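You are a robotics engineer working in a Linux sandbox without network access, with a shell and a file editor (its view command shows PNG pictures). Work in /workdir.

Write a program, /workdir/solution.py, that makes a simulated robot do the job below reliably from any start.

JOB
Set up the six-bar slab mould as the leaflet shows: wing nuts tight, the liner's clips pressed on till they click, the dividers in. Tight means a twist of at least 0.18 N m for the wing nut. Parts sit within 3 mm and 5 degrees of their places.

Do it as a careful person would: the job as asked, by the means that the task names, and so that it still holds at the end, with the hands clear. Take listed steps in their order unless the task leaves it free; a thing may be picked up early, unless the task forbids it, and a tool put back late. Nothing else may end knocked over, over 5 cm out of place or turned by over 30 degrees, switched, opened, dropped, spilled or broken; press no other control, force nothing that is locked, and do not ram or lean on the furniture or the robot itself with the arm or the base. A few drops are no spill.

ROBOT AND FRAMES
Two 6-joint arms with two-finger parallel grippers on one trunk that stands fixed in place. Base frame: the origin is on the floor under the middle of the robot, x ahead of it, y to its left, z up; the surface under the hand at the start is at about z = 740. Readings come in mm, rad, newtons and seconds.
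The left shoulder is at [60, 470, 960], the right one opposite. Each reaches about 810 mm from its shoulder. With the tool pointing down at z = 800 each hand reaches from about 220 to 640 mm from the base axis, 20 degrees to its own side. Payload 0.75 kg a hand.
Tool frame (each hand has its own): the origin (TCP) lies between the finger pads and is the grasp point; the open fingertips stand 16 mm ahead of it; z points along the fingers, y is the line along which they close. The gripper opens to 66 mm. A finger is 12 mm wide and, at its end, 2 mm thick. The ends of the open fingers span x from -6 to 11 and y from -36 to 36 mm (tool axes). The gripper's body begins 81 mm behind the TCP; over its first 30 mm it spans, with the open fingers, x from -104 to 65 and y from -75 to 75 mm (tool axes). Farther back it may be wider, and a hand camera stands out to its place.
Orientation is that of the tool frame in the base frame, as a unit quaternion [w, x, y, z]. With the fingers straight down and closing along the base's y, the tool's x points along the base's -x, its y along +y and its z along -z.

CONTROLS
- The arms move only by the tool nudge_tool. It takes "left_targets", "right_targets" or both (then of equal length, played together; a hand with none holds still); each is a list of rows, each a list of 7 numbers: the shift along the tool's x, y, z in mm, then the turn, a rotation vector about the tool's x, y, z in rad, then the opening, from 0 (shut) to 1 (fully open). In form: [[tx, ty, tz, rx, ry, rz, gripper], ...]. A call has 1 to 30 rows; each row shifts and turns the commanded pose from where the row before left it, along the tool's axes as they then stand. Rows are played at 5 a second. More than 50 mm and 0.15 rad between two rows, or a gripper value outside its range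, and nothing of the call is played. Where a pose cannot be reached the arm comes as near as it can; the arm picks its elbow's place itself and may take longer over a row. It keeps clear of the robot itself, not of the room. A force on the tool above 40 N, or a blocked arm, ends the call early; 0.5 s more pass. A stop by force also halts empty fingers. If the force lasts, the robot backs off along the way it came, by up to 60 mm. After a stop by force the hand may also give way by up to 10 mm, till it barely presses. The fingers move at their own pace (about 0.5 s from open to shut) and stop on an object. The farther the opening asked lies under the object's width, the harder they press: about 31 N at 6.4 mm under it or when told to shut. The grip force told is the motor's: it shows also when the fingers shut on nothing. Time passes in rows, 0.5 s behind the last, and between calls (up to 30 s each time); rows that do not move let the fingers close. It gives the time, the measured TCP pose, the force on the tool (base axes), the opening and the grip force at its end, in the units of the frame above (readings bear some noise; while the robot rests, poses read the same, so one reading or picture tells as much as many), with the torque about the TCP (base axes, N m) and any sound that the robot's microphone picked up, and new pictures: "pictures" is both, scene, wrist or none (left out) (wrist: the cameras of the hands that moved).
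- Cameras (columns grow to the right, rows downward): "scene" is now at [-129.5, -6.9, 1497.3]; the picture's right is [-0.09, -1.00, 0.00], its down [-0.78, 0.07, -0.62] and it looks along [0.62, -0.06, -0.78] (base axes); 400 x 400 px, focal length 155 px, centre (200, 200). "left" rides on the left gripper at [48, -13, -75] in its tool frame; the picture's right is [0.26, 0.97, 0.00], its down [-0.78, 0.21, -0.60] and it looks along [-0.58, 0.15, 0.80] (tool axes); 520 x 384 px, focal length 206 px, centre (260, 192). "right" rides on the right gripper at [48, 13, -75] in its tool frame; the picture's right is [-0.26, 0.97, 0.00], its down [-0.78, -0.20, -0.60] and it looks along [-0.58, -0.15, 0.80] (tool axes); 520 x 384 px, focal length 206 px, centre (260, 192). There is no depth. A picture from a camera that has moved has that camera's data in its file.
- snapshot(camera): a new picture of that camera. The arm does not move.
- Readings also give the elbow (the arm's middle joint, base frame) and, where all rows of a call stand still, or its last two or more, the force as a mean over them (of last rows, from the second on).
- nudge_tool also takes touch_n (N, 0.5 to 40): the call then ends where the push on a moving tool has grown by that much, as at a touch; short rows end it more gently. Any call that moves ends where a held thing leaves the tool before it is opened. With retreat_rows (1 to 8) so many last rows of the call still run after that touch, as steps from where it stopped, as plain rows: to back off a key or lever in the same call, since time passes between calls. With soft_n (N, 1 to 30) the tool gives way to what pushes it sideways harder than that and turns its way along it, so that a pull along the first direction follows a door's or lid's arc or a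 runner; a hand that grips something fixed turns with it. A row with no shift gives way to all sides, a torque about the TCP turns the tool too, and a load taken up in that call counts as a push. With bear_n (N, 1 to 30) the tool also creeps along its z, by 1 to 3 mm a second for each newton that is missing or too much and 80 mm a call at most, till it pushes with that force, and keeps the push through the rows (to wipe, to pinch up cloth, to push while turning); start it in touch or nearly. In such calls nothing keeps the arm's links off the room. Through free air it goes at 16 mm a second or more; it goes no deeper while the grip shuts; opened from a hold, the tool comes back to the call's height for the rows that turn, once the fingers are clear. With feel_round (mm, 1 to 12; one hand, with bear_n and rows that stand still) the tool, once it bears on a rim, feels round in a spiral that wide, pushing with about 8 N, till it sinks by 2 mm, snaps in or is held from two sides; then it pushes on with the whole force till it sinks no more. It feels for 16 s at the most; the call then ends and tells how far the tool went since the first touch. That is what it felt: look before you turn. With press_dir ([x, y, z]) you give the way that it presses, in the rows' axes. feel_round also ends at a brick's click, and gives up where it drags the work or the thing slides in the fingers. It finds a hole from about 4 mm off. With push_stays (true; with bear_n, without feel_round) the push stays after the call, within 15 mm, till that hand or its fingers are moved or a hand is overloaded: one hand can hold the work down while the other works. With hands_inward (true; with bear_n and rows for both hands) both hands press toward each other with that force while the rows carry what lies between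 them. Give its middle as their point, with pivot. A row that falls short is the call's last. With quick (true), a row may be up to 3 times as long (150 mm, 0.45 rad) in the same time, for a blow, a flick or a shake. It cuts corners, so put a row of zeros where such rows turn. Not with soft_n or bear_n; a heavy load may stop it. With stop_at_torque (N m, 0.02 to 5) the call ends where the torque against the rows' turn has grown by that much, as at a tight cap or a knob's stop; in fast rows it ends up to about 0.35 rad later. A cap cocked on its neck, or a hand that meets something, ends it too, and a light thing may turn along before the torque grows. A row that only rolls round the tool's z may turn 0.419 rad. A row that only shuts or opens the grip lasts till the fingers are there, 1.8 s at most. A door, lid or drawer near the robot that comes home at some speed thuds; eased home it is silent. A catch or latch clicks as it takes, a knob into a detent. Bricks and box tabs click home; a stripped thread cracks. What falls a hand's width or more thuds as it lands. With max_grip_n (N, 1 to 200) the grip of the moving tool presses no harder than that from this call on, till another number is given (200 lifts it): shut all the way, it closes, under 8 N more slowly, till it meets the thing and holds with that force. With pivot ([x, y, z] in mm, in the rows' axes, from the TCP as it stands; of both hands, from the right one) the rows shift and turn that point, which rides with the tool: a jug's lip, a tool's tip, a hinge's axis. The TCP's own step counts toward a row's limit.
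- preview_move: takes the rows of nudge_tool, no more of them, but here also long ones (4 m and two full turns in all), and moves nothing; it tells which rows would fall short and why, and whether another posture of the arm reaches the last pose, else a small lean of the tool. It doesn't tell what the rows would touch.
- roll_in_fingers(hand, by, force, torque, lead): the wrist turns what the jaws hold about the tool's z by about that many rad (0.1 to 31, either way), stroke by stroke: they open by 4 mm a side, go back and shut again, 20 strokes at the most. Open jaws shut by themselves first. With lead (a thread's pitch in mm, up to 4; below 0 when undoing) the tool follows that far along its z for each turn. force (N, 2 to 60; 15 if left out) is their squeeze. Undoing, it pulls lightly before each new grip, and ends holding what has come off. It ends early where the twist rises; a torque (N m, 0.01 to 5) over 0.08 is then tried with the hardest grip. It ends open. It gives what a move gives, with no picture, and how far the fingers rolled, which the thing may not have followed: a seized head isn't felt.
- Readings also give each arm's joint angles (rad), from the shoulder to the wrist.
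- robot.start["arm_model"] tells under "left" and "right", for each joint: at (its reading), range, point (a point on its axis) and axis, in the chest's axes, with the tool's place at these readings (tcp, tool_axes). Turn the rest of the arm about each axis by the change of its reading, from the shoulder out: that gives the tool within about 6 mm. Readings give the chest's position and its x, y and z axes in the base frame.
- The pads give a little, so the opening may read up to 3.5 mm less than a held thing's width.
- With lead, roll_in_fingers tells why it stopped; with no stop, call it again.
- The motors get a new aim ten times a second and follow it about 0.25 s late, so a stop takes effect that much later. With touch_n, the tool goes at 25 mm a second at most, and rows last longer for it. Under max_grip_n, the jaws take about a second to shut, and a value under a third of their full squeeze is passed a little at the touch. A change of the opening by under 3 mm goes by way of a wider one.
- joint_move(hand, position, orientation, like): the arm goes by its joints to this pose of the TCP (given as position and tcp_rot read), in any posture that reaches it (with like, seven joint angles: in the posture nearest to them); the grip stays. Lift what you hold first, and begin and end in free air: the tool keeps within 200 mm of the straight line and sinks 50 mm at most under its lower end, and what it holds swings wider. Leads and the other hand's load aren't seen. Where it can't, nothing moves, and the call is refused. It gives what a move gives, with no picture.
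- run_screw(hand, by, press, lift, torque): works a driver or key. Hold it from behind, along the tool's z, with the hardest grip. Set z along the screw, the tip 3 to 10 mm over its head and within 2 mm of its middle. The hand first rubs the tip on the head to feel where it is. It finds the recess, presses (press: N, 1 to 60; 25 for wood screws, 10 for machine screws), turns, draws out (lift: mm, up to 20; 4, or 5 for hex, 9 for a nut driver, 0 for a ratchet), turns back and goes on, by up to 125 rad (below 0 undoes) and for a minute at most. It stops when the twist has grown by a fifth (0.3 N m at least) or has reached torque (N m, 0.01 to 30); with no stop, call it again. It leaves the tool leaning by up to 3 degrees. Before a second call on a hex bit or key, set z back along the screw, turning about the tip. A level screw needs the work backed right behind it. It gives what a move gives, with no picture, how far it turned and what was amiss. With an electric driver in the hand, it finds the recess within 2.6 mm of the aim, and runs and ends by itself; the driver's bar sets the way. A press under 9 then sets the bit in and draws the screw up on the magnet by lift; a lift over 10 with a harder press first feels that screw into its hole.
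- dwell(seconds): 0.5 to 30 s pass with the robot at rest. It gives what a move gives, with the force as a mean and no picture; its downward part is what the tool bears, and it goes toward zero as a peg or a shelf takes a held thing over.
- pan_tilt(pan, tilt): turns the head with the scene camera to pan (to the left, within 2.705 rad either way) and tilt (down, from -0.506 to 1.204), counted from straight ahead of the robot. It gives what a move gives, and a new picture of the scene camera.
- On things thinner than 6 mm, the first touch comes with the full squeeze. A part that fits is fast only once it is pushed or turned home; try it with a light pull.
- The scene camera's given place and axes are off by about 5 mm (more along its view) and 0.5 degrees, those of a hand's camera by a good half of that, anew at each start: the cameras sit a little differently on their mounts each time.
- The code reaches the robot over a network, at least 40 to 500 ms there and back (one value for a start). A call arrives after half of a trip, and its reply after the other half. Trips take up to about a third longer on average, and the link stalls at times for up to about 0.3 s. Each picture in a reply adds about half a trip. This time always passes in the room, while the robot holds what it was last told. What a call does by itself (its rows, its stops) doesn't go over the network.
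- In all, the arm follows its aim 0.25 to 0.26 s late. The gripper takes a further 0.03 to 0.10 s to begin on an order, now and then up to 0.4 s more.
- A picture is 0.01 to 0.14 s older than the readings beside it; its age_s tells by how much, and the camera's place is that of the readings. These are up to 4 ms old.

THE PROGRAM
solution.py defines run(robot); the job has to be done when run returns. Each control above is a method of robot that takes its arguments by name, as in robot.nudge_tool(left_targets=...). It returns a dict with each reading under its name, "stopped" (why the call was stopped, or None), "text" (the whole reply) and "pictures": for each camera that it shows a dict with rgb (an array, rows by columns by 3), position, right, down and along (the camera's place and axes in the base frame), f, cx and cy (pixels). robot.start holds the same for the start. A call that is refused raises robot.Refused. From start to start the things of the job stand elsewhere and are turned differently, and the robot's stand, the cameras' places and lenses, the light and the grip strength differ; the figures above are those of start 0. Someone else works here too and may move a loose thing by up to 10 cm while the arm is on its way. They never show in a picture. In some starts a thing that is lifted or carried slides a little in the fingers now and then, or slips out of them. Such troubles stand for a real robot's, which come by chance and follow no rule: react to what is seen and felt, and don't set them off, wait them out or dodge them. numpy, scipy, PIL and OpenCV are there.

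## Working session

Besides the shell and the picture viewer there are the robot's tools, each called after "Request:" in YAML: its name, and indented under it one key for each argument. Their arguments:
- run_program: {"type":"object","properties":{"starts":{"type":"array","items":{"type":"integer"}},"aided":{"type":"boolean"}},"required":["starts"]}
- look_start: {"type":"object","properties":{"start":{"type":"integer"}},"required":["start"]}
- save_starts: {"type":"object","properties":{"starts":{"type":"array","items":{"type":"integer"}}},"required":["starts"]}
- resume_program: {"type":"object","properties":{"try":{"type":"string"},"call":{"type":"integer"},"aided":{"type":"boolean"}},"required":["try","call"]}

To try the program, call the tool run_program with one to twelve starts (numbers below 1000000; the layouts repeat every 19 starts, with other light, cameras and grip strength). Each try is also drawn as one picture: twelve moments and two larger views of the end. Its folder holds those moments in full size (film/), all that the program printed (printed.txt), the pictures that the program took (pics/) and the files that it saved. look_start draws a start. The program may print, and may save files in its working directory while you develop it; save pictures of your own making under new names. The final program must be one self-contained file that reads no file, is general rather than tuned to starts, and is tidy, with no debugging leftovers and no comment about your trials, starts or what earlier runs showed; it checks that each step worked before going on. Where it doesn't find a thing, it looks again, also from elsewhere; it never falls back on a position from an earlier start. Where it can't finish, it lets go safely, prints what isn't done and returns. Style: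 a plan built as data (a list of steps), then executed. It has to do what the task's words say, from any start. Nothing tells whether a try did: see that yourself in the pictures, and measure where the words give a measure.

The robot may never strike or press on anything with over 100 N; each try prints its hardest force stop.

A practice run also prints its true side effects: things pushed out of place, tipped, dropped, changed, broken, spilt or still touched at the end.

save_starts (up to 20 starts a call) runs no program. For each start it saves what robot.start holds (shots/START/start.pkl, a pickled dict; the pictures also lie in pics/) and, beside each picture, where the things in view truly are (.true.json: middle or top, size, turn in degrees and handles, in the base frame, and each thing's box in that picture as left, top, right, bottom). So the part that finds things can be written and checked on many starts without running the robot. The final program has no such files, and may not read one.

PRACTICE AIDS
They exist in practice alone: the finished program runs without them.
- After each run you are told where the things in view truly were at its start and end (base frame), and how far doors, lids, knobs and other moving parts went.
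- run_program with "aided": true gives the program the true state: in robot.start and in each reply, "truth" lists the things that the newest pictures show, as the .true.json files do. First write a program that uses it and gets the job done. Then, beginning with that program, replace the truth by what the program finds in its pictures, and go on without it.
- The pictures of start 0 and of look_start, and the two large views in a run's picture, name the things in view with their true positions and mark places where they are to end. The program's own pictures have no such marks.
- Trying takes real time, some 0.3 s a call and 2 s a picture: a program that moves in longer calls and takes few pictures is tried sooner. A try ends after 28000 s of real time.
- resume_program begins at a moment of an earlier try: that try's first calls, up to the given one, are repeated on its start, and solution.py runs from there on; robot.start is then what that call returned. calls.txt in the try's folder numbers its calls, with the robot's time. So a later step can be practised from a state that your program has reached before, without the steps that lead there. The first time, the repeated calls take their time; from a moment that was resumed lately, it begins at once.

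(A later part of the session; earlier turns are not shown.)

```bash
cd /workdir && sed -n 331,648p src/i_skills.py
```

```text
        """How high the highest corner of the held part's foot is over its place, by sight."""
        self.world.loosen(part, in_part_axes(SLIPPED / 4, part.place))
        for eye in self.eyes:
            self.look(eye)
        note('depth', self.misfit(part)[[0, 3]], part.misses)
        return self.misfit(part)[:, 2].max()

    def approach(self, step, move):
        """Carries the held part over its place."""
        arm, part = move.arm, move.arm.held
        note('approach', arm.name, 'early', move.early, 'lean', np.degrees(np.arccos(-move.tool[2, 2])), 'cost', move.cost)
        part.goal, self.eyes = inverse(self.mould()) @ move.pose, [arm]
        self.world.loosen(part, in_part_axes(SLIPPED / 4, part.place))
        self.go_near(arm, self.over_goal(arm, move.early), self.over_goal(arm, step.entry + 20), look=True)

    def second_eye(self, step, move):
        """Has the other hand watch the held part go in, if there is room for it."""
        lowest = self.over_goal(move.arm, move.early)
        target = apply(move.pose, foot_points(step.kind, move.pose)).mean(0) + step.entry * Z
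        self.eyes[1:] = filter(None, [self.watch(move.arm, target, [lowest, lowest @ BACK_OFF])])
        note('watcher', len(self.eyes))

    def enter(self, step, move):
        """Lowers the held part into the mouth of its seat."""
        arm, dip = move.arm, 9 if step.kind is CLIP else 7
        self.approach(step, move)
        for attempt in range(5):
            if attempt == (0 if step.kind in PLATES else 1):
                self.second_eye(step, move)
            self.align(step.entry + 4, 1.0 if step.kind is CLIP else 1.2)
            self.glide(arm, [self.over_goal(arm, step.entry - dip)], step=3, rest=1)
            if self.depth(arm.held) < step.entry - dip / 2:
                return
            self.stir(arm, step.entry - dip, 2.0)
            if self.depth(arm.held) < step.entry - dip / 2:
                return
        raise Trouble('the %s does not go in' % step.kind.name)

    def height_of(self, part):
        """How far a part that was left in its seat stands proud of it, by sight; infinite if it is not there."""
        self.world.put(part, self.mould() @ part.goal, about_middle(part.kind, self.mould() @ part.goal, SETTLING))
        part.slack = about_middle(part.kind, part.pose, SLID if part.kind is CLIP else JAMMED)
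        sightings = part.sightings
        for eye in self.eyes:
            self.look(eye)
        if part.sightings == sightings:
            self.circle(part.middle, (200, 250), 35, 2)
        note('left at', self.misfit(part)[[0, 3]], part.misses, truth_of(ROBOT, part.kind, part.middle))
        part.slack = None
        return np.inf if part.sightings == sightings else np.abs(self.misfit(part)[:, 2]).max()

    def press_down(self, part, force):
        """Presses on the higher end of a part with the tips of shut fingers."""
        shape, goal = part.kind.shape, self.mould() @ part.goal
        top = goal[2, 3] + LINER_FLOOR if part.kind is LINER else apply(goal, shape.points)[:, 2].max()
        spot = settled(goal, top) @ shift(np.clip(20 * part.pose[2, 0], -0.5, 0.5) * shape.high[0])
        move = Planner(self.world, part).press(spot)
        if move is None:
            raise Trouble('no hand can press on the %s' % part.kind.name)
        arm, proud = move.arm, max(self.misfit(part)[:, 2].max(), 0)
        self.go_near(arm, move.tool, shift(z=proud + 25 + 55 * (part.kind is LINER)) @ move.tool, grip=0, look=True)
        self.glide(arm, [shift(z=proud + 3) @ move.tool, move.tool], step=5)
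        self.play(arm, [arm.solve(move.tool, arm.joints)[0]] * 3, push=np.linspace(0, force, 4)[1:], rest=2)
        self.glide(arm, [shift(z=12) @ move.tool, shift(z=40 + 40 * (part.kind is LINER)) @ move.tool])
        self.play(arm, [None], grip=FULL_OPENING)
        self.eyes = [arm]

    def leave(self, part):
        """Lets a part go in its seat, and presses on it till it is all the way down and, if it is a clip, has clicked."""
        if part.holder:
            self.release(part.holder, SETTLING)
        for force in (12, 22, 32, None):
            proud = self.height_of(part)
            if np.isinf(proud):
                self.world.lose(part)
                raise Trouble('the %s is not in its place' % part.kind.name)
            if self.clicked if part.kind is CLIP else proud < 2.2:
                self.world.put(part, self.mould() @ part.goal, about_middle(part.kind, part.pose, SEATED))
                part.seated, self.clicked = True, False
                self.world.jolt()
                return part
            if force:
                self.press_down(part, force)
        part.refusals += 1
        raise Trouble('the %s does not go all the way down' % part.kind.name)

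    def in_seat(self, step):
        """The part that is in the seat of this step without being home, if there is one and pressing may yet help."""
        leeway, patience = ((5, 25), 2) if step.kind is CLIP else (5, 1)
        for part, goal in product(self.loose(step), self.seat_of(step).goals[:len(step.kind.twins)]):
            misfit = apply(part.pose, part.kind.shape.points) - apply(goal, part.kind.shape.points)
            if not part.holder and part.refusals < patience and (np.abs(misfit[:, :2]) < leeway).all() and (
                    misfit[:, 2].min() < step.entry - 6):
                part.goal = inverse(self.mould()) @ goal
                return part
        return None

    def insert(self, step):
        self.guide = next((part for part in self.world.parts if part.seated and part.kind is step.guide), self.base)
        part = self.in_seat(step)
        if not part:
            move = self.bring(step)
            arm, part, caught = move.arm, move.arm.held, max(step.entry - 22, move.early)
            self.enter(step, move)
            self.glide(arm, [self.over_goal(arm, caught)], step=5, rest=1)
            if self.depth(part) > (caught + step.entry) / 2:
                raise Trouble('the %s sticks in the mouth of its seat' % part.kind.name)
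            self.glide(arm, [self.over_goal(arm, move.early - 1)], step=8, rest=1)
            note('down', self.misfit(part)[[0, 3]])
        return self.leave(part)

    def clip_on(self, step):
        self.guide, seat = self.base, self.seat_of(step)
        clip = self.in_seat(step)
        if clip and self.clicked:
            return self.leave(clip)
        if clip:
            self.take_hold(clip, seat)
        else:
            move = self.bring(step)
            clip = move.arm.held
            self.enter(step, move)
        self.snap_on(clip.holder)
        clip.goal = min((inverse(self.mould()) @ goal for goal in seat.goals[:2]), key=lambda goal: np.abs(goal - clip.goal).sum())
        return self.leave(clip)

    def take_hold(self, clip, seat):
        """Grasps a clip that is on the wall already."""
        moves = Planner(self.world, clip, self.shunned).placings(seat, self.world.arms, grasps_of(CLIP))
        moves = cheapest([move for move in moves if move.pose[1, 0] * clip.pose[1, 0] > 0])
        if not moves:
            clip.refusals += 1
            raise Trouble('no hand can take hold of the clip')
        grasp = Grasp(inverse(self.mould() @ clip.goal) @ moves[0].tool, moves[0].grasp.width, 0)
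        self.close_on(clip, Move(moves[0].arm, grasp, clip.pose, 0))
        self.eyes = [clip.holder]

    def snap_on(self, arm):
        """Presses the held clip down; till it clicks it is slid to and fro along the wall, and pressed again."""
        def offset():
            return (arm.held.middle - apply(self.mould() @ arm.held.goal, CLIP.shape.centre))[1]
        for force in (9, 16):
            if not self.clicked:
                self.glide(arm, [self.over_goal(arm, 0)], step=4, push=force, rest=2)
                note('press', force, offset(), self.misfit(arm.held)[[0, 3]], self.clicked, truth_of(ROBOT, CLIP, arm.held.middle))
        askew = arm.held.goal[2, 2] < 0.998  # so it cannot click before it is let go
        for target in [(0, 1.5, -1.5)[arm.held.refusals % 3]] if askew else -np.sign(offset()) * np.array([3, -3, 5.5, -5.5, 0]):
            side, lead = np.sign(target - offset()), 2.5
            while not self.clicked and side * (target - offset()) > 0.7 and lead < 14:
                before = offset()
                self.glide(arm, [shift(y=before + side * lead) @ self.over_goal(arm, 0)], rest=1)
                self.play(arm, [arm.joints], push=14, rest=2)
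                lead += 2 * (side * (offset() - before) < 1)
                note('slide', float(target), lead, offset(), self.clicked, truth_of(ROBOT, CLIP, arm.held.middle))

    def on_stud(self, step):
        """The nut that sits on the stud of this step already, if one does."""
        for nut in self.loose(step):
            x, y, height = apply(inverse(self.mould()), nut.pose[:3, 3]) - step.place[:3]
            if not nut.holder and np.hypot(x, y) < 2.5 and height < step.entry + 1 and nut.pose[2, 2] > 0.98:
                nut.goal, nut.seated = shift(*step.place[:3]), True
                return nut
        return None

    def start_nut(self, step):
        """Turns a nut on the tip of its stud, till a light pull shows that the thread has caught."""
        self.guide = self.base
        nut = self.on_stud(step)
        if nut:
            return nut
        move = self.bring(step)
        arm, nut = move.arm, move.arm.held
        self.approach(step, move)
        first, last = (nut.goal @ turn(2, s * START_TWIST) for s in BOTH)
        for attempt in range(5):
            if attempt == 1:
                self.second_eye(step, move)
            nut.goal = first
            self.align(step.entry + 3, 0.9)
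            self.glide(arm, [self.over_goal(arm, step.entry - 1)], step=2, rest=1)
            note('set', self.misfit(nut).mean(0))
            if self.misfit(nut)[:, 2].mean() > step.entry + 1.5:
                self.stir(arm, step.entry - 1, 2.0)
            nut.goal = last
            self.glide(arm, [self.over_goal(arm, step.entry - 1)], push=6, rest=1)
            pressed = self.misfit(nut).mean(0)
            self.glide(arm, [self.over_goal(arm, max(pressed[2], step.entry - 1.5) + 6.5)], step=2, push=-2.5, rest=1)
            pulled = self.misfit(nut).mean(0)
            note('pull', pressed, pulled)
            if pulled[2] - pressed[2] < 4 and norm(pulled[:2]) < 3:
                self.glide(arm, [self.over_goal(arm, step.entry - 1)], step=4)
                self.release(arm, ON_STUD)
                nut.place, nut.seated = shift(z=step.entry - 2) @ self.mould() @ nut.goal, True
                return nut
            self.world.loosen(nut, in_part_axes(SLIPPED, nut.place))
        raise Trouble('the thread of the wing nut does not catch')

    def fit_nut(self, nut, views):
        """The best fit of a nut on its stud."""
        seat, others = self.mould() @ nut.goal, self.world.things([nut])
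        fits = [fit_shape(views, NUT.shape, shift(z=height) @ seat @ turn(2, yaw * DEGREE), spread((1, 1, 2), (1, 1, 12)), others)
                for yaw in range(0, 180, 30) for height in (1, 5)]
        fit = max(filter(None, fits), key=lambda fit: fit.share, default=None)
        note('nut', fit and fit.share * 100, fit and fit.count, fit and fit.pose[:3, 3] - seat[:3, 3], fit and heading(fit.pose) / DEGREE, truth_of(ROBOT, NUT, nut.middle))
        return fit

    def see_nut(self, nut):
        """Finds from several sides how a nut sits on its stud; returns its pose."""
        views = []
        for slant in (55, 30):
            views += self.circle(nut.middle, (130, 170), slant, 2)
            fit = self.fit_nut(nut, views)
            if fit and fit.share > 0.58:
                return fit.pose
        self.world.lose(nut)
        raise Trouble('the wing nut does not show on its stud')

    def face_nut(self, nut, height, gently, whim):
        """Brings open fingers before a nut on its stud, and sees how far it lags behind where it was left.
        Returns the move, the postures that do it up from there and the lag."""
        lag = 0.0
        for seen in (False, True):
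            move, count = Planner(self.world, nut).twist(gently, whim)
            if move is None:
                raise Trouble('no hand can turn the wing nut')
            self.park(self.world.other(move.arm))
            view = self.go_near(move.arm, move.tool, move.tool @ TWIST_STANDOFF, grip=FULL_OPENING, look=True)
            fit, expected = None if seen else self.fit_nut(nut, [view]), heading(move.pose)
            agrees = seen or fit and fit.share > 0.5 and abs(within_half_turn(heading(fit.pose) - expected)) < 8 * DEGREE
            if not agrees:
                lag = within_half_turn(heading(fit.pose if fit and fit.share > 0.6 else self.see_nut(nut)) - expected)
                note('lag', lag / DEGREE)
            place = shift(*apply(self.mould(), nut.goal[:3, 3]) + max(height, 0) * Z)
            self.world.put(nut, place @ turn(2, expected if agrees else expected + lag), ON_STUD)
            if agrees:
                tools = nut.pose @ turn(2, -TWIST_STEP * np.arange(count)) @ move.grasp.pose
                return move, np.array(self.straight(move.arm, tools)[-count:]), lag

    def turn_nut(self, arm, path, **options):
        """Runs through postures with the fingers shut on a nut; tells whether nothing has stopped the hand."""
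        try:
            self.play(arm, path, **options)
        except Trouble as trouble:
            if not re.search('torque grew|left the tool', str(trouble)):
                raise
        note('turn', len(path), self.reply[arm.name + '_ft_torque'], self.reply[arm.name + '_force'], arm.opening, (arm.tool() - arm.tool(path[-1]))[:3, 3])
        return not self.reply['stopped']

    def wring(self, arm, path):
        """Turns on in small steps while the nut resists; tells whether the twist has become that of a tight nut."""
        for count, joints in enumerate(path[min(effort(path - arm.joints).argmin() + 1, len(path) - 1):][:12]):
            self.turn_nut(arm, [joints], rest=2)
            if arm.twist > TIGHT or count > 2 and arm.twist < FREE_RUNNING:
                break
        return arm.twist > TIGHT

    def stroke(self, nut, move, path, height):
        """Pinches a nut on its stud, does it up along a path and lets go; returns the angle and whether it felt tight."""
        arm, grasp, angle, strained = move.arm, move.grasp, 0.0, False
        way_in = self.straight(arm, [nut.pose @ grasp.pose], 10)
        self.play(arm, way_in + [None] * 3, grip=[TWIST_OPENING] * (len(way_in) + 1) + [0, 0])
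        note('stroke', arm.name, float(height), grasp.width, grasp.firm, arm.opening, 'lean', np.degrees(np.arccos(-arm.tool()[2, 2])), len(path) * 5 - 5, to_vector(inverse(arm.tool()) @ nut.pose @ grasp.pose)[:3], truth_of(ROBOT, NUT, nut.middle))
        if -5 < arm.opening - grasp.width < (4 if grasp.firm else 0):
            fast = int(np.clip((height - 0.5) / PITCH * 2 * np.pi / TWIST_STEP, 0, len(path) - 1))
            rows = np.r_[np.arange(fast, 0, -3)[::-1], np.arange(fast + 1, len(path))].astype(int)
            if not self.turn_nut(arm, path[rows], stop_at_torque=0.25) or arm.twist > FREE_RUNNING:
                strained = self.wring(arm, path)
            angle = TWIST_STEP * effort(path - arm.joints).argmin()
            nut.place = nut.place @ turn(2, -angle)
        self.turn_nut(arm, [arm.joints, None], grip=[0, TWIST_OPENING])
        self.glide(arm, [arm.tool() @ TWIST_STANDOFF], grip=TWIST_OPENING)
        self.world.jolt()
        return angle, strained

    def tighten(self, step):
        """Does a nut up stroke by stroke till it is down and tight. A hand that stands upright feels that in the twist.
        One that leans far out needs more signs: a high twist, or the nut staying behind while the hardest pinch
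        slips round it. It takes four such signs, or two and a further twentieth of a turn."""
        self.guide, seat = self.base, apply(self.base.pose, step.place[:3])
        nut = min((part for part in self.world.parts if part.kind is NUT and part.seated), key=lambda part: norm(part.middle - seat))
        height, angle, strained, misses, signs = nut.pose[2, 3] - seat[2], 0.0, False, 0, []
        for _ in range(MAX_STROKES):
            move, path, lag = self.face_nut(nut, height, height < 0.7 * PITCH or bool(signs), min(misses, 3))
            height += PITCH * lag / (2 * np.pi)
            signs = [then for then in signs if abs(then - height) < PITCH / 5]
            if strained or 0 < 0.7 * angle < lag < angle + 8 * DEGREE:
                signs.append(height)
            note('signs', len(signs))
            if len(signs) > 3 or len(signs) > 1 and signs[0] - height > PITCH / 20:
                break
            angle, strained = self.stroke(nut, move, path, height)
            height, misses = height - PITCH * angle / (2 * np.pi), 0 if angle else misses + 1
            if strained and move.tool[2, 2] < -0.9:
                break
        else:
            raise Trouble('the wing nut does not get tight')
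        pose = self.see_nut(nut)
        self.world.put(nut, settled(pose, np.clip(pose[2, 3], seat[2], seat[2] + 6)), ON_STUD)
        if pose[2, 3] > seat[2] + 3:
            raise Trouble('the wing nut is not down yet')
        return nut

    def review(self, _):
        """Looks at the finished mould: every part has to show in its place."""
        sightings = {part: part.sightings for part in self.world.parts if part.seated}
        self.circle(self.base.middle, (230, 280), 25, 3)
        for part, before in sightings.items():
            if part.sightings == before:
                self.circle(part.middle, (140, 180), 35, 3)
            note('review', part.kind.name, part.sightings - before, np.abs(self.misfit(part)).max(0), part.misses, truth_of(ROBOT, part.kind, part.middle))
            if part.sightings == before and part is not self.base:
                self.world.lose(part)
                raise Trouble('the %s does not show in its place' % part.kind.name)
            if part.kind is CLIP and self.clicks < STOCK[CLIP]:
                self.press_down(part, 22)
                self.clicked = False
        if self.clicks < STOCK[CLIP]:
            raise Trouble('a clip has come off')
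```

Request:
run_program:
  starts: [178,171,173,185,181,175]
  aided: true

```text
start 178: the program ran to its end; ended at 519 s after 266 calls; force stops 0; side effects: none; picture: runs/056_start178/film.png
truly, at the start (base frame, mm): long wall middle [532.0, 215.0, 780.0], turned 0.0 degrees; end wall middle [602.0, 330.0, 780.0], turned 0.0 degrees; long wall middle [532.0, 270.0, 780.0], turned 0.0 degrees; end wall middle [602.0, 390.0, 780.0], turned 0.0 degrees; small liner middle [677.0, -330.0, 780.0], turned -134.0 degrees; long divider middle [497.0, -280.0, 780.0], turned -90.0 degrees; short divider middle [452.0, -280.0, 780.0], turned -90.0 degrees; short divider middle [407.0, -280.0, 780.0], turned -90.0 degrees; wing nut middle [356.0, 376.0, 749.0], turned 91.0 degrees; wing nut middle [544.0, 424.0, 758.0], turned 147.0 degrees; wing nut middle [586.0, 525.0, 749.0], turned -141.0 degrees; wing nut middle [644.0, 430.0, 758.0], turned -169.0 degrees; liner clip middle [354.0, 109.0, 754.0], turned 10.0 degrees; liner clip middle [366.0, -118.0, 759.0], turned -90.0 degrees; liner clip middle [355.0, -232.0, 754.0], turned 7.0 degrees; liner clip middle [438.0, 140.0, 763.0], turned -3.0 degrees
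truly, at the end (base frame, mm): long wall middle [646.0, 21.0, 794.0], turned -90.0 degrees; end wall middle [571.0, 123.0, 794.0], turned 0.0 degrees; long wall middle [497.0, 21.0, 794.0], turned -90.0 degrees; end wall middle [572.0, -81.0, 794.0], turned 180.0 degrees; small liner middle [573.0, 23.0, 794.0], turned -90.0 degrees; long divider middle [574.0, 23.0, 795.0], turned -90.0 degrees; short divider middle [574.0, -7.0, 795.0], turned 0.0 degrees; short divider middle [574.0, 52.0, 795.0], turned 180.0 degrees; liner clip middle [354.0, 109.0, 754.0], turned 10.0 degrees; liner clip middle [366.0, -118.0, 759.0], turned -90.0 degrees; liner clip middle [355.0, -232.0, 754.0], turned 7.0 degrees; liner clip middle [438.0, 140.0, 763.0], turned -3.0 degrees
The mould is set up. t=519 troubles=0

start 171: the program ran to its end; ended at 498 s after 254 calls; force stops 0; side effects: none; picture: runs/056_start171/film.png
truly, at the start (base frame, mm): long wall middle [482.0, 115.0, 780.0], turned 0.0 degrees; end wall middle [552.0, 230.0, 780.0], turned 0.0 degrees; long wall middle [602.0, 361.0, 771.0], turned 172.0 degrees; end wall middle [552.0, 290.0, 780.0], turned 0.0 degrees; small liner middle [584.0, -451.0, 780.0], turned -159.0 degrees; long divider middle [447.0, -380.0, 780.0], turned -90.0 degrees; short divider middle [402.0, -380.0, 780.0], turned -90.0 degrees; short divider middle [357.0, -380.0, 780.0], turned -90.0 degrees; wing nut middle [295.0, 357.0, 749.0], turned 29.0 degrees; wing nut middle [692.0, 262.0, 749.0], turned -133.0 degrees; wing nut middle [399.0, 381.0, 749.0], turned -94.0 degrees; wing nut middle [292.0, 166.0, 749.0], turned -96.0 degrees; liner clip middle [335.0, 257.0, 763.0], turned -167.0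 degrees; liner clip middle [312.0, 72.0, 759.0], turned 20.0 degrees; liner clip middle [339.0, -275.0, 759.0], turned 85.0 degrees; liner clip middle [346.0, -212.0, 763.0], turned 142.0 degrees
truly, at the end (base frame, mm): long wall middle [449.0, -80.0, 794.0], turned -90.0 degrees; end wall middle [522.0, 22.0, 794.0], turned 0.0 degrees; long wall middle [596.0, -80.0, 794.0], turned 90.0 degrees; end wall middle [522.0, -182.0, 794.0], turned -180.0 degrees; small liner middle [523.0, -81.0, 794.0], turned -90.0 degrees; long divider middle [523.0, -80.0, 795.0], turned 90.0 degrees; short divider middle [524.0, -49.0, 795.0], turned 0.0 degrees; short divider middle [524.0, -110.0, 795.0], turned 0.0 degrees; liner clip middle [335.0, 257.0, 763.0], turned -167.0 degrees; liner clip middle [312.0, 72.0, 759.0], turned 19.0 degrees; liner clip middle [339.0, -275.0, 759.0], turned 85.0 degrees; liner clip middle [346.0, -212.0, 763.0], turned 142.0 degrees
The mould is set up. t=498 troubles=1

start 173: the program ran to its end; ended at 488 s after 255 calls; force stops 0; side effects: none; picture: runs/056_start173/film.png
truly, at the start (base frame, mm): long wall middle [482.0, 215.0, 780.0], turned 0.0 degrees; end wall middle [552.0, 330.0, 780.0], turned 0.0 degrees; long wall middle [539.0, 500.0, 771.0], turned 165.0 degrees; end wall middle [552.0, 390.0, 780.0], turned 0.0 degrees; small liner middle [578.0, -376.0, 780.0], turned 119.0 degrees; long divider middle [447.0, -280.0, 780.0], turned -90.0 degrees; short divider middle [402.0, -280.0, 780.0], turned -90.0 degrees; short divider middle [357.0, -280.0, 780.0], turned -90.0 degrees; wing nut middle [356.0, 63.0, 758.0], turned 91.0 degrees; wing nut middle [304.0, 227.0, 749.0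], turned -3.0 degrees; wing nut middle [631.0, 265.0, 758.0], turned 90.0 degrees; wing nut middle [357.0, 487.0, 749.0], turned -127.0 degrees; liner clip middle [352.0, 367.0, 763.0], turned 148.0 degrees; liner clip middle [303.0, -133.0, 754.0], turned -62.0 degrees; liner clip middle [596.0, -177.0, 763.0], turned -36.0 degrees; liner clip middle [295.0, -221.0, 754.0], turned 85.0 degrees
truly, at the end (base frame, mm): long wall middle [447.0, 20.0, 794.0], turned -90.0 degrees; end wall middle [522.0, 122.0, 794.0], turned 0.0 degrees; long wall middle [596.0, 20.0, 794.0], turned 90.0 degrees; end wall middle [522.0, -81.0, 794.0], turned -180.0 degrees; small liner middle [523.0, 21.0, 794.0], turned 90.0 degrees; long divider middle [523.0, 21.0, 795.0], turned 89.0 degrees; short divider middle [522.0, -8.0, 795.0], turned 0.0 degrees; short divider middle [524.0, 52.0, 796.0], turned 0.0 degrees; liner clip middle [352.0, 367.0, 763.0], turned 148.0 degrees; liner clip middle [303.0, -133.0, 754.0], turned -62.0 degrees; liner clip middle [596.0, -177.0, 763.0], turned -35.0 degrees; liner clip middle [295.0, -221.0, 754.0], turned 85.0 degrees
The mould is set up. t=488 troubles=1

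start 185: the program ran to its end; ended at 516 s after 248 calls; force stops 0; side effects: none; picture: runs/056_start185/film.png
truly, at the start (base frame, mm): long wall middle [482.0, 165.0, 780.0], turned 0.0 degrees; end wall middle [552.0, 280.0, 780.0], turned 0.0 degrees; long wall middle [482.0, 220.0, 780.0], turned 0.0 degrees; end wall middle [552.0, 340.0, 780.0], turned 0.0 degrees; small liner middle [583.0, -362.0, 780.0], turned 146.0 degrees; long divider middle [447.0, -330.0, 780.0], turned -90.0 degrees; short divider middle [402.0, -330.0, 780.0], turned -90.0 degrees; short divider middle [357.0, -330.0, 780.0], turned -90.0 degrees; wing nut middle [296.0, 293.0, 749.0], turned 42.0 degrees; wing nut middle [361.0, 303.0, 758.0], turned 169.0 degrees; wing nut middle [393.0, 55.0, 758.0], turned -165.0 degrees; liner clip middle [320.0, 66.0, 759.0], turned 104.0 degrees; liner clip middle [299.0, -151.0, 754.0], turned -154.0 degrees; liner clip middle [363.0, -205.0, 763.0], turned 92.0 degrees; liner clip middle [366.0, -63.0, 763.0], turned -151.0 degrees; slab mould board middle [482.0, -30.0, 755.0], turned -90.0 degrees
truly, at the end (base frame, mm): long wall middle [447.0, -30.0, 794.0], turned -90.0 degrees; end wall middle [522.0, 71.0, 794.0], turned 0.0 degrees; long wall middle [597.0, -30.0, 794.0], turned 90.0 degrees; end wall middle [522.0, -131.0, 794.0], turned 0.0 degrees; small liner middle [524.0, -30.0, 794.0], turned 90.0 degrees; long divider middle [524.0, -29.0, 795.0], turned 90.0 degrees; short divider middle [524.0, -58.0, 795.0], turned 0.0 degrees; short divider middle [524.0, 1.0, 795.0], turned 0.0 degrees; wing nut middle [393.0, 55.0, 758.0], turned -165.0 degrees; liner clip middle [320.0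, 66.0, 759.0], turned 104.0 degrees; liner clip middle [299.0, -151.0, 754.0], turned -154.0 degrees; liner clip middle [363.0, -205.0, 763.0], turned 92.0 degrees; liner clip middle [366.0, -63.0, 763.0], turned -151.0 degrees
The mould is set up. t=516 troubles=1

start 181: the program ran to its end; ended at 574 s after 301 calls; force stops 0; side effects: none; picture: runs/056_start181/film.png
truly, at the start (base frame, mm): long wall middle [532.0, 215.0, 780.0], turned 0.0 degrees; end wall middle [602.0, 330.0, 780.0], turned 0.0 degrees; long wall middle [532.0, 270.0, 780.0], turned 0.0 degrees; end wall middle [602.0, 390.0, 780.0], turned 0.0 degrees; small liner middle [597.0, -315.0, 780.0], turned -105.0 degrees; long divider middle [497.0, -280.0, 780.0], turned -90.0 degrees; short divider middle [452.0, -280.0, 780.0], turned -90.0 degrees; short divider middle [407.0, -280.0, 780.0], turned -90.0 degrees; wing nut middle [479.0, 403.0, 758.0], turned 84.0 degrees; wing nut middle [639.0, 486.0, 749.0], turned -70.0 degrees; wing nut middle [428.0, 469.0, 746.0], turned -176.0 degrees; liner clip middle [399.0, -83.0, 763.0], turned -38.0 degrees; liner clip middle [356.0, -147.0, 754.0], turned -96.0 degrees; liner clip middle [415.0, -163.0, 763.0], turned 92.0 degrees; liner clip middle [355.0, -284.0, 754.0], turned 107.0 degrees; slab mould board middle [532.0, 20.0, 755.0], turned -90.0 degrees
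truly, at the end (base frame, mm): long wall middle [647.0, 21.0, 794.0], turned -90.0 degrees; end wall middle [572.0, 123.0, 794.0], turned 0.0 degrees; long wall middle [498.0, 21.0, 794.0], turned -90.0 degrees; end wall middle [573.0, -81.0, 794.0], turned -180.0 degrees; small liner middle [573.0, 22.0, 794.0], turned -90.0 degrees; long divider middle [574.0, 23.0, 795.0], turned -90.0 degrees; short divider middle [574.0, -7.0, 795.0], turned 0.0 degrees; short divider middle [574.0, 52.0, 795.0], turned -180.0 degrees; liner clip middle [399.0, -83.0, 763.0], turned -38.0 degrees; liner clip middle [356.0, -147.0, 754.0], turned -96.0 degrees; liner clip middle [415.0, -163.0, 763.0], turned 92.0 degrees; liner clip middle [355.0, -284.0, 754.0], turned 107.0 degrees
The mould is set up. t=574 troubles=2

start 175: the program ran to its end; ended at 600 s after 286 calls; force stops 0; side effects: none; picture: runs/056_start175/film.png
truly, at the start (base frame, mm): long wall middle [432.0, 165.0, 780.0], turned 0.0 degrees; end wall middle [502.0, 280.0, 780.0], turned 0.0 degrees; long wall middle [374.0, 241.0, 780.0], turned 3.0 degrees; end wall middle [502.0, 340.0, 780.0], turned 0.0 degrees; small liner middle [576.0, -370.0, 780.0], turned -175.0 degrees; long divider middle [397.0, -330.0, 780.0], turned -90.0 degrees; short divider middle [352.0, -330.0, 780.0], turned -90.0 degrees; short divider middle [307.0, -330.0, 780.0], turned -90.0 degrees; wing nut middle [485.0, 494.0, 749.0], turned 100.0 degrees; wing nut middle [474.0, 405.0, 752.0], turned -104.0 degrees; wing nut middle [363.0, 388.0, 758.0], turned 31.0 degrees; liner clip middle [314.0, -128.0, 763.0], turned 177.0 degrees; liner clip middle [267.0, -11.0, 759.0], turned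 165.0 degrees; liner clip middle [262.0, 80.0, 754.0], turned -1.0 degrees; liner clip middle [261.0, -297.0, 754.0], turned -5.0 degrees; slab mould board middle [432.0, -30.0, 755.0], turned -90.0 degrees
truly, at the end (base frame, mm): long wall middle [397.0, -29.0, 794.0], turned -90.0 degrees; end wall middle [472.0, 72.0, 794.0], turned 180.0 degrees; long wall middle [547.0, -30.0, 794.0], turned 90.0 degrees; end wall middle [472.0, -131.0, 794.0], turned 180.0 degrees; small liner middle [473.0, -29.0, 794.0], turned 90.0 degrees; long divider middle [473.0, -28.0, 795.0], turned -90.0 degrees; short divider middle [352.0, -330.0, 780.0], turned -90.0 degrees; short divider middle [473.0, 2.0, 795.0], turned 1.0 degrees; wing nut middle [398.0, 98.0, 840.0], turned -153.0 degrees; liner clip middle [544.0, -91.0, 824.0], turned -90.0 degrees; liner clip middle [267.0, -11.0, 759.0], turned 165.0 degrees; liner clip middle [262.0, 80.0, 754.0], turned -1.0 degrees; liner clip middle [261.0, -297.0, 754.0], turned -5.0 degrees
The mould is set up. t=600 troubles=2
```

```bash
cd /workdir && grep -h -E "TROUBLE|DROP|snatch|shove|GIVEN" runs/056_start*/log.txt | cut -c1-200; for s in 178 181; do echo == $s; grep -E "STEP|took|TROUBLE" runs/056_start$s/log.txt | cut -c1-150 | head -40; done
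```

```text
DROP short divider [ 42.41  11.68 124.73]
TROUBLE put in the left short divider: the short divider slipped out of the fingers
DROP long divider [  23.26 -224.36  156.55]
TROUBLE put in the long divider: the long divider slipped out of the fingers
DROP wing nut [ 13.06 125.47 100.81]
TROUBLE start the near left wing nut: the wing nut slipped out of the fingers
DROP long divider [  28.56 -190.33  149.58]
TROUBLE put in the long divider: the long divider slipped out of the fingers
TROUBLE put in the right end wall: the end wall slipped out of the fingers
TROUBLE put in the right short divider: the short divider does not go all the way down
DROP short divider [ 40.11 -43.67 123.66]
TROUBLE put in the right short divider: the short divider slipped out of the fingers
== 178
STEP find the parts [0 0s cpu 1 mem 111]
STEP put on the far long wall [28 71s cpu 27 mem 412]
  [32 105s] took long wall [ 2. -0.] left w 18 17.4 True lean 30.1 [-0.4 0.6 -0. ]
  [39 126s] took long wall [2. 2.] right w 18 17.4 True lean 28.5 [-0.1 -1.2 0.9]
  [50 145s] took long wall [30. 1.] left w 62 61.5 True lean 61.3 [ 0.3 -0.8 0.2]
STEP put on the near long wall [72 177s cpu 44 mem 412]
  [76 188s] took long wall [ 0. -0.] left w 18 17.4 True lean 15.2 [ 1.3 -1.4 0.1]
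STEP put in the right end wall [94 214s cpu 52 mem 412]
  [98 226s] took end wall [1. 0.] left w 12 11.5 True lean 0.5 [ 0.6 0. -0.6]
  [109 251s] took end wall [ 0. -0.] right w 12 11.8 True lean 30.4 [ 0.1 -0.8 -0.4]
STEP put in the left end wall [143 300s cpu 70 mem 412]
  [147 310s] took end wall [ 0. -0.] left w 12 11.5 True lean 15.2 [ 0.6 -0.7 0. ]
STEP put in the liner [164 331s cpu 76 mem 412]
  [168 341s] took liner [ 1. -1.] right w 4 3.6 True lean 46.0 [-0.9 -1.4 0.4]
STEP put in the long divider [183 370s cpu 87 mem 412]
  [187 381s] took long divider [1. 0.] right w 3 1.9 True lean 45.2 [ 0.9 0.4 -0.4]
STEP put in the left short divider [204 404s cpu 97 mem 412]
  [208 417s] took short divider [ 0. -0.] right w 3 1.9 True lean 30.1 [-0.1 0.1 -0.1]
  [215 436s] took short divider [ 3. -3.] left w 3 1.9 True lean 33.0 [ 0.1 -0.3 -0.4]
STEP put in the right short divider [239 472s cpu 112 mem 412]
  [244 485s] took short divider [0. 0.] right w 3 1.9 True lean 44.9 [ 0.3 -0.3 -0.1]
== 181
STEP find the parts [0 0s cpu 1 mem 111]
STEP put on the far long wall [28 70s cpu 28 mem 413]
  [32 104s] took long wall [ 0. -0.] left w 18 17.3 True lean 30.1 [ 1.1 0.1 -0.1]
  [38 120s] took long wall [1. 0.] right w 18 17.3 True lean 29.9 [-0.6 -1.2 -0.3]
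  [48 137s] took long wall [30. -0.] left w 62 61.5 True lean 61.4 [ 0.4 -1.9 -0.7]
STEP put on the near long wall [68 166s cpu 42 mem 413]
  [72 175s] took long wall [ 0. -0.] left w 18 17.3 True lean 30.0 [-1.3 0.1 -0.8]
STEP put in the right end wall [91 200s cpu 51 mem 413]
  [95 211s] took end wall [ 0. -0.] left w 12 11.6 True lean 0.2 [ 1.3 -0.9 -1. ]
  [107 239s] took end wall [0. 0.] right w 12 11.6 True lean 30.0 [ 1.2 -0.7 0.5]
TROUBLE put in the right end wall: the end wall slipped out of the fingers
STEP put in the right end wall [111 249s cpu 63 mem 413]
  [115 261s] took end wall [0. 0.] right w 12 11.6 True lean 29.5 [ 0.3 -0.4 0.2]
STEP put in the left end wall [135 292s cpu 71 mem 413]
  [139 300s] took end wall [0. 0.] left w 12 11.6 True lean 14.9 [-0.4 2.3 -0.8]
STEP put in the liner [156 319s cpu 75 mem 413]
  [160 329s] took liner [0. 0.] right w 4 3.7 True lean 45.4 [-0.5 -1.5 0.3]
STEP put in the long divider [175 354s cpu 84 mem 413]
  [179 365s] took long divider [ 0. -0.] right w 3 2.0 True lean 45.4 [-0.3 -0.6 0.3]
STEP put in the left short divider [196 387s cpu 93 mem 413]
  [200 398s] took short divider [ 0. -0.] right w 3 2.0 True lean 30.0 [-1.5 1. -0.1]
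  [207 416s] took short divider [0. 0.] left w 3 2.0 True lean 30.2 [-1.9 0.3 -0.1]
STEP put in the right short divider [229 449s cpu 106 mem 413]
  [234 461s] took short divider [0. 0.] right w 3 2.0 True lean 45.0 [-0.2 1.2 1.2]
TROUBLE put in the right short divider: the short divider does not go all the way down
STEP put in the right short divider [275 529s cpu 122 mem 413]
  [280 542s] took short divider [ 1. -1.] right w 3 1.7 True lean 44.0 [-4.9 -1. 0.1]
```

```bash
cd /workdir && grep -n -E "note\(|ROBOT|truth_of|BOARDS|layout" src/[a-h]*.py | cut -c1-220; cat dev/harness.py
```

```text
src/e_world.py:181:                    note('jump', arm.name, part.kind.name, fit.share * 100, fit.count, wide.share * 100, wide.count, to_vector(inverse(pose) @ wide.pose))
src/g_find.py:288:            note('found', kind.name, fit.share * 100, apply(fit.pose, kind.shape.centre), np.degrees(np.arccos(fit.pose[2, 2])))
src/g_find.py:335:        note('inspect', fit and (fit.share * 100, apply(fit.pose, part.kind.shape.centre).round(), (heading(fit.pose) / DEGREE).round(), np.degrees(np.arccos(fit.pose[2, 2])).round()), truth_of(ROBOT, p
import pickle, time, os, sys, traceback
np.set_printoptions(precision=2, suppress=True, linewidth=220)
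LOG = open("log.txt", "a", buffering=1)
import builtins
def say(*a): builtins.print(*a, file=LOG)
class Rec:
    """dev wrapper: counts calls, keeps replies"""
    def __init__(s, robot, calls=0, keep=False):
        s._r = robot; s.start = robot.start; s.Refused = robot.Refused; s.calls = calls; s.keep = keep; s.log = []; s.last = robot.start
        s.truth = robot.start.get('truth'); s.lastname = None; s.info = {}; s.pics = 0; s.time = robot.start.get('time', 0)
    def __getattr__(s, name):
        f = getattr(s._r, name)
        def call(**kw):
            r = f(**kw); s.calls += 1; s.lastname = name; s.time = r.get('time', s.time); s.pics += len(r.get('pictures') or {})
            if 'left_position' in r: s.last = r; s.moved = s.calls
            if r.get('truth'): s.truth = r['truth']
            if s.keep: s.log.append((name, kw, r))
            L = [l for l in r.get('text', '').split('\n') if l.strip() and not l.startswith(('time:', 'left_', 'right_', 'chest', 'head pan', 'left joints allow', 'right joints allow', 'truth', 'picture', 'stops so far'))]
            if L and name != 'snapshot': say('   !!', s.calls, name, ' | '.join(L)[:400])
            return r
        return call
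```

```bash
cd /workdir && ls runs/054_start152 && cat runs/054_start152/printed.txt | head; cat sm.sh; tail -5 runs/054_start152/calls.txt | cut -c1-300
```

```text
calls.txt
film
film.png
log.txt
o
pics
plays.pkl
printed.txt
solution.py
state_000.pkl
state_028.pkl
state_066.pkl
state_099.pkl
state_131.pkl
state_164.pkl
state_180.pkl
state_247.pkl
state_278.pkl
state_331.pkl
state_347.pkl
state_580.pkl
state_610.pkl
state_707.pkl
state_725.pkl
state_742.pkl
state_767.pkl
state_786.pkl
state_804.pkl
state_828.pkl
state_852.pkl
state_883.pkl
views.pkl
The mould is set up. t=2078 troubles=0
for d in runs/$1_start*; do echo "== $d $(stat -c %y $d/state_000.pkl | cut -c12-19) $(stat -c %y $d/log.txt | cut -c12-19) $(grep STEP $d/log.txt | tail -1 | cut -c6-)"; grep -h 'TROUBLE\|GIVEN\|^END\|Error' $d/log.txt | cut -c1-170 | sed 's/^TROUBLE //' | uniq -c; done
883 2064.7 s snapshot
884 2067.5 s nudge_tool
885 2071.3 s nudge_tool
886 2074.6 s nudge_tool
887 2078.4 s nudge_tool
```

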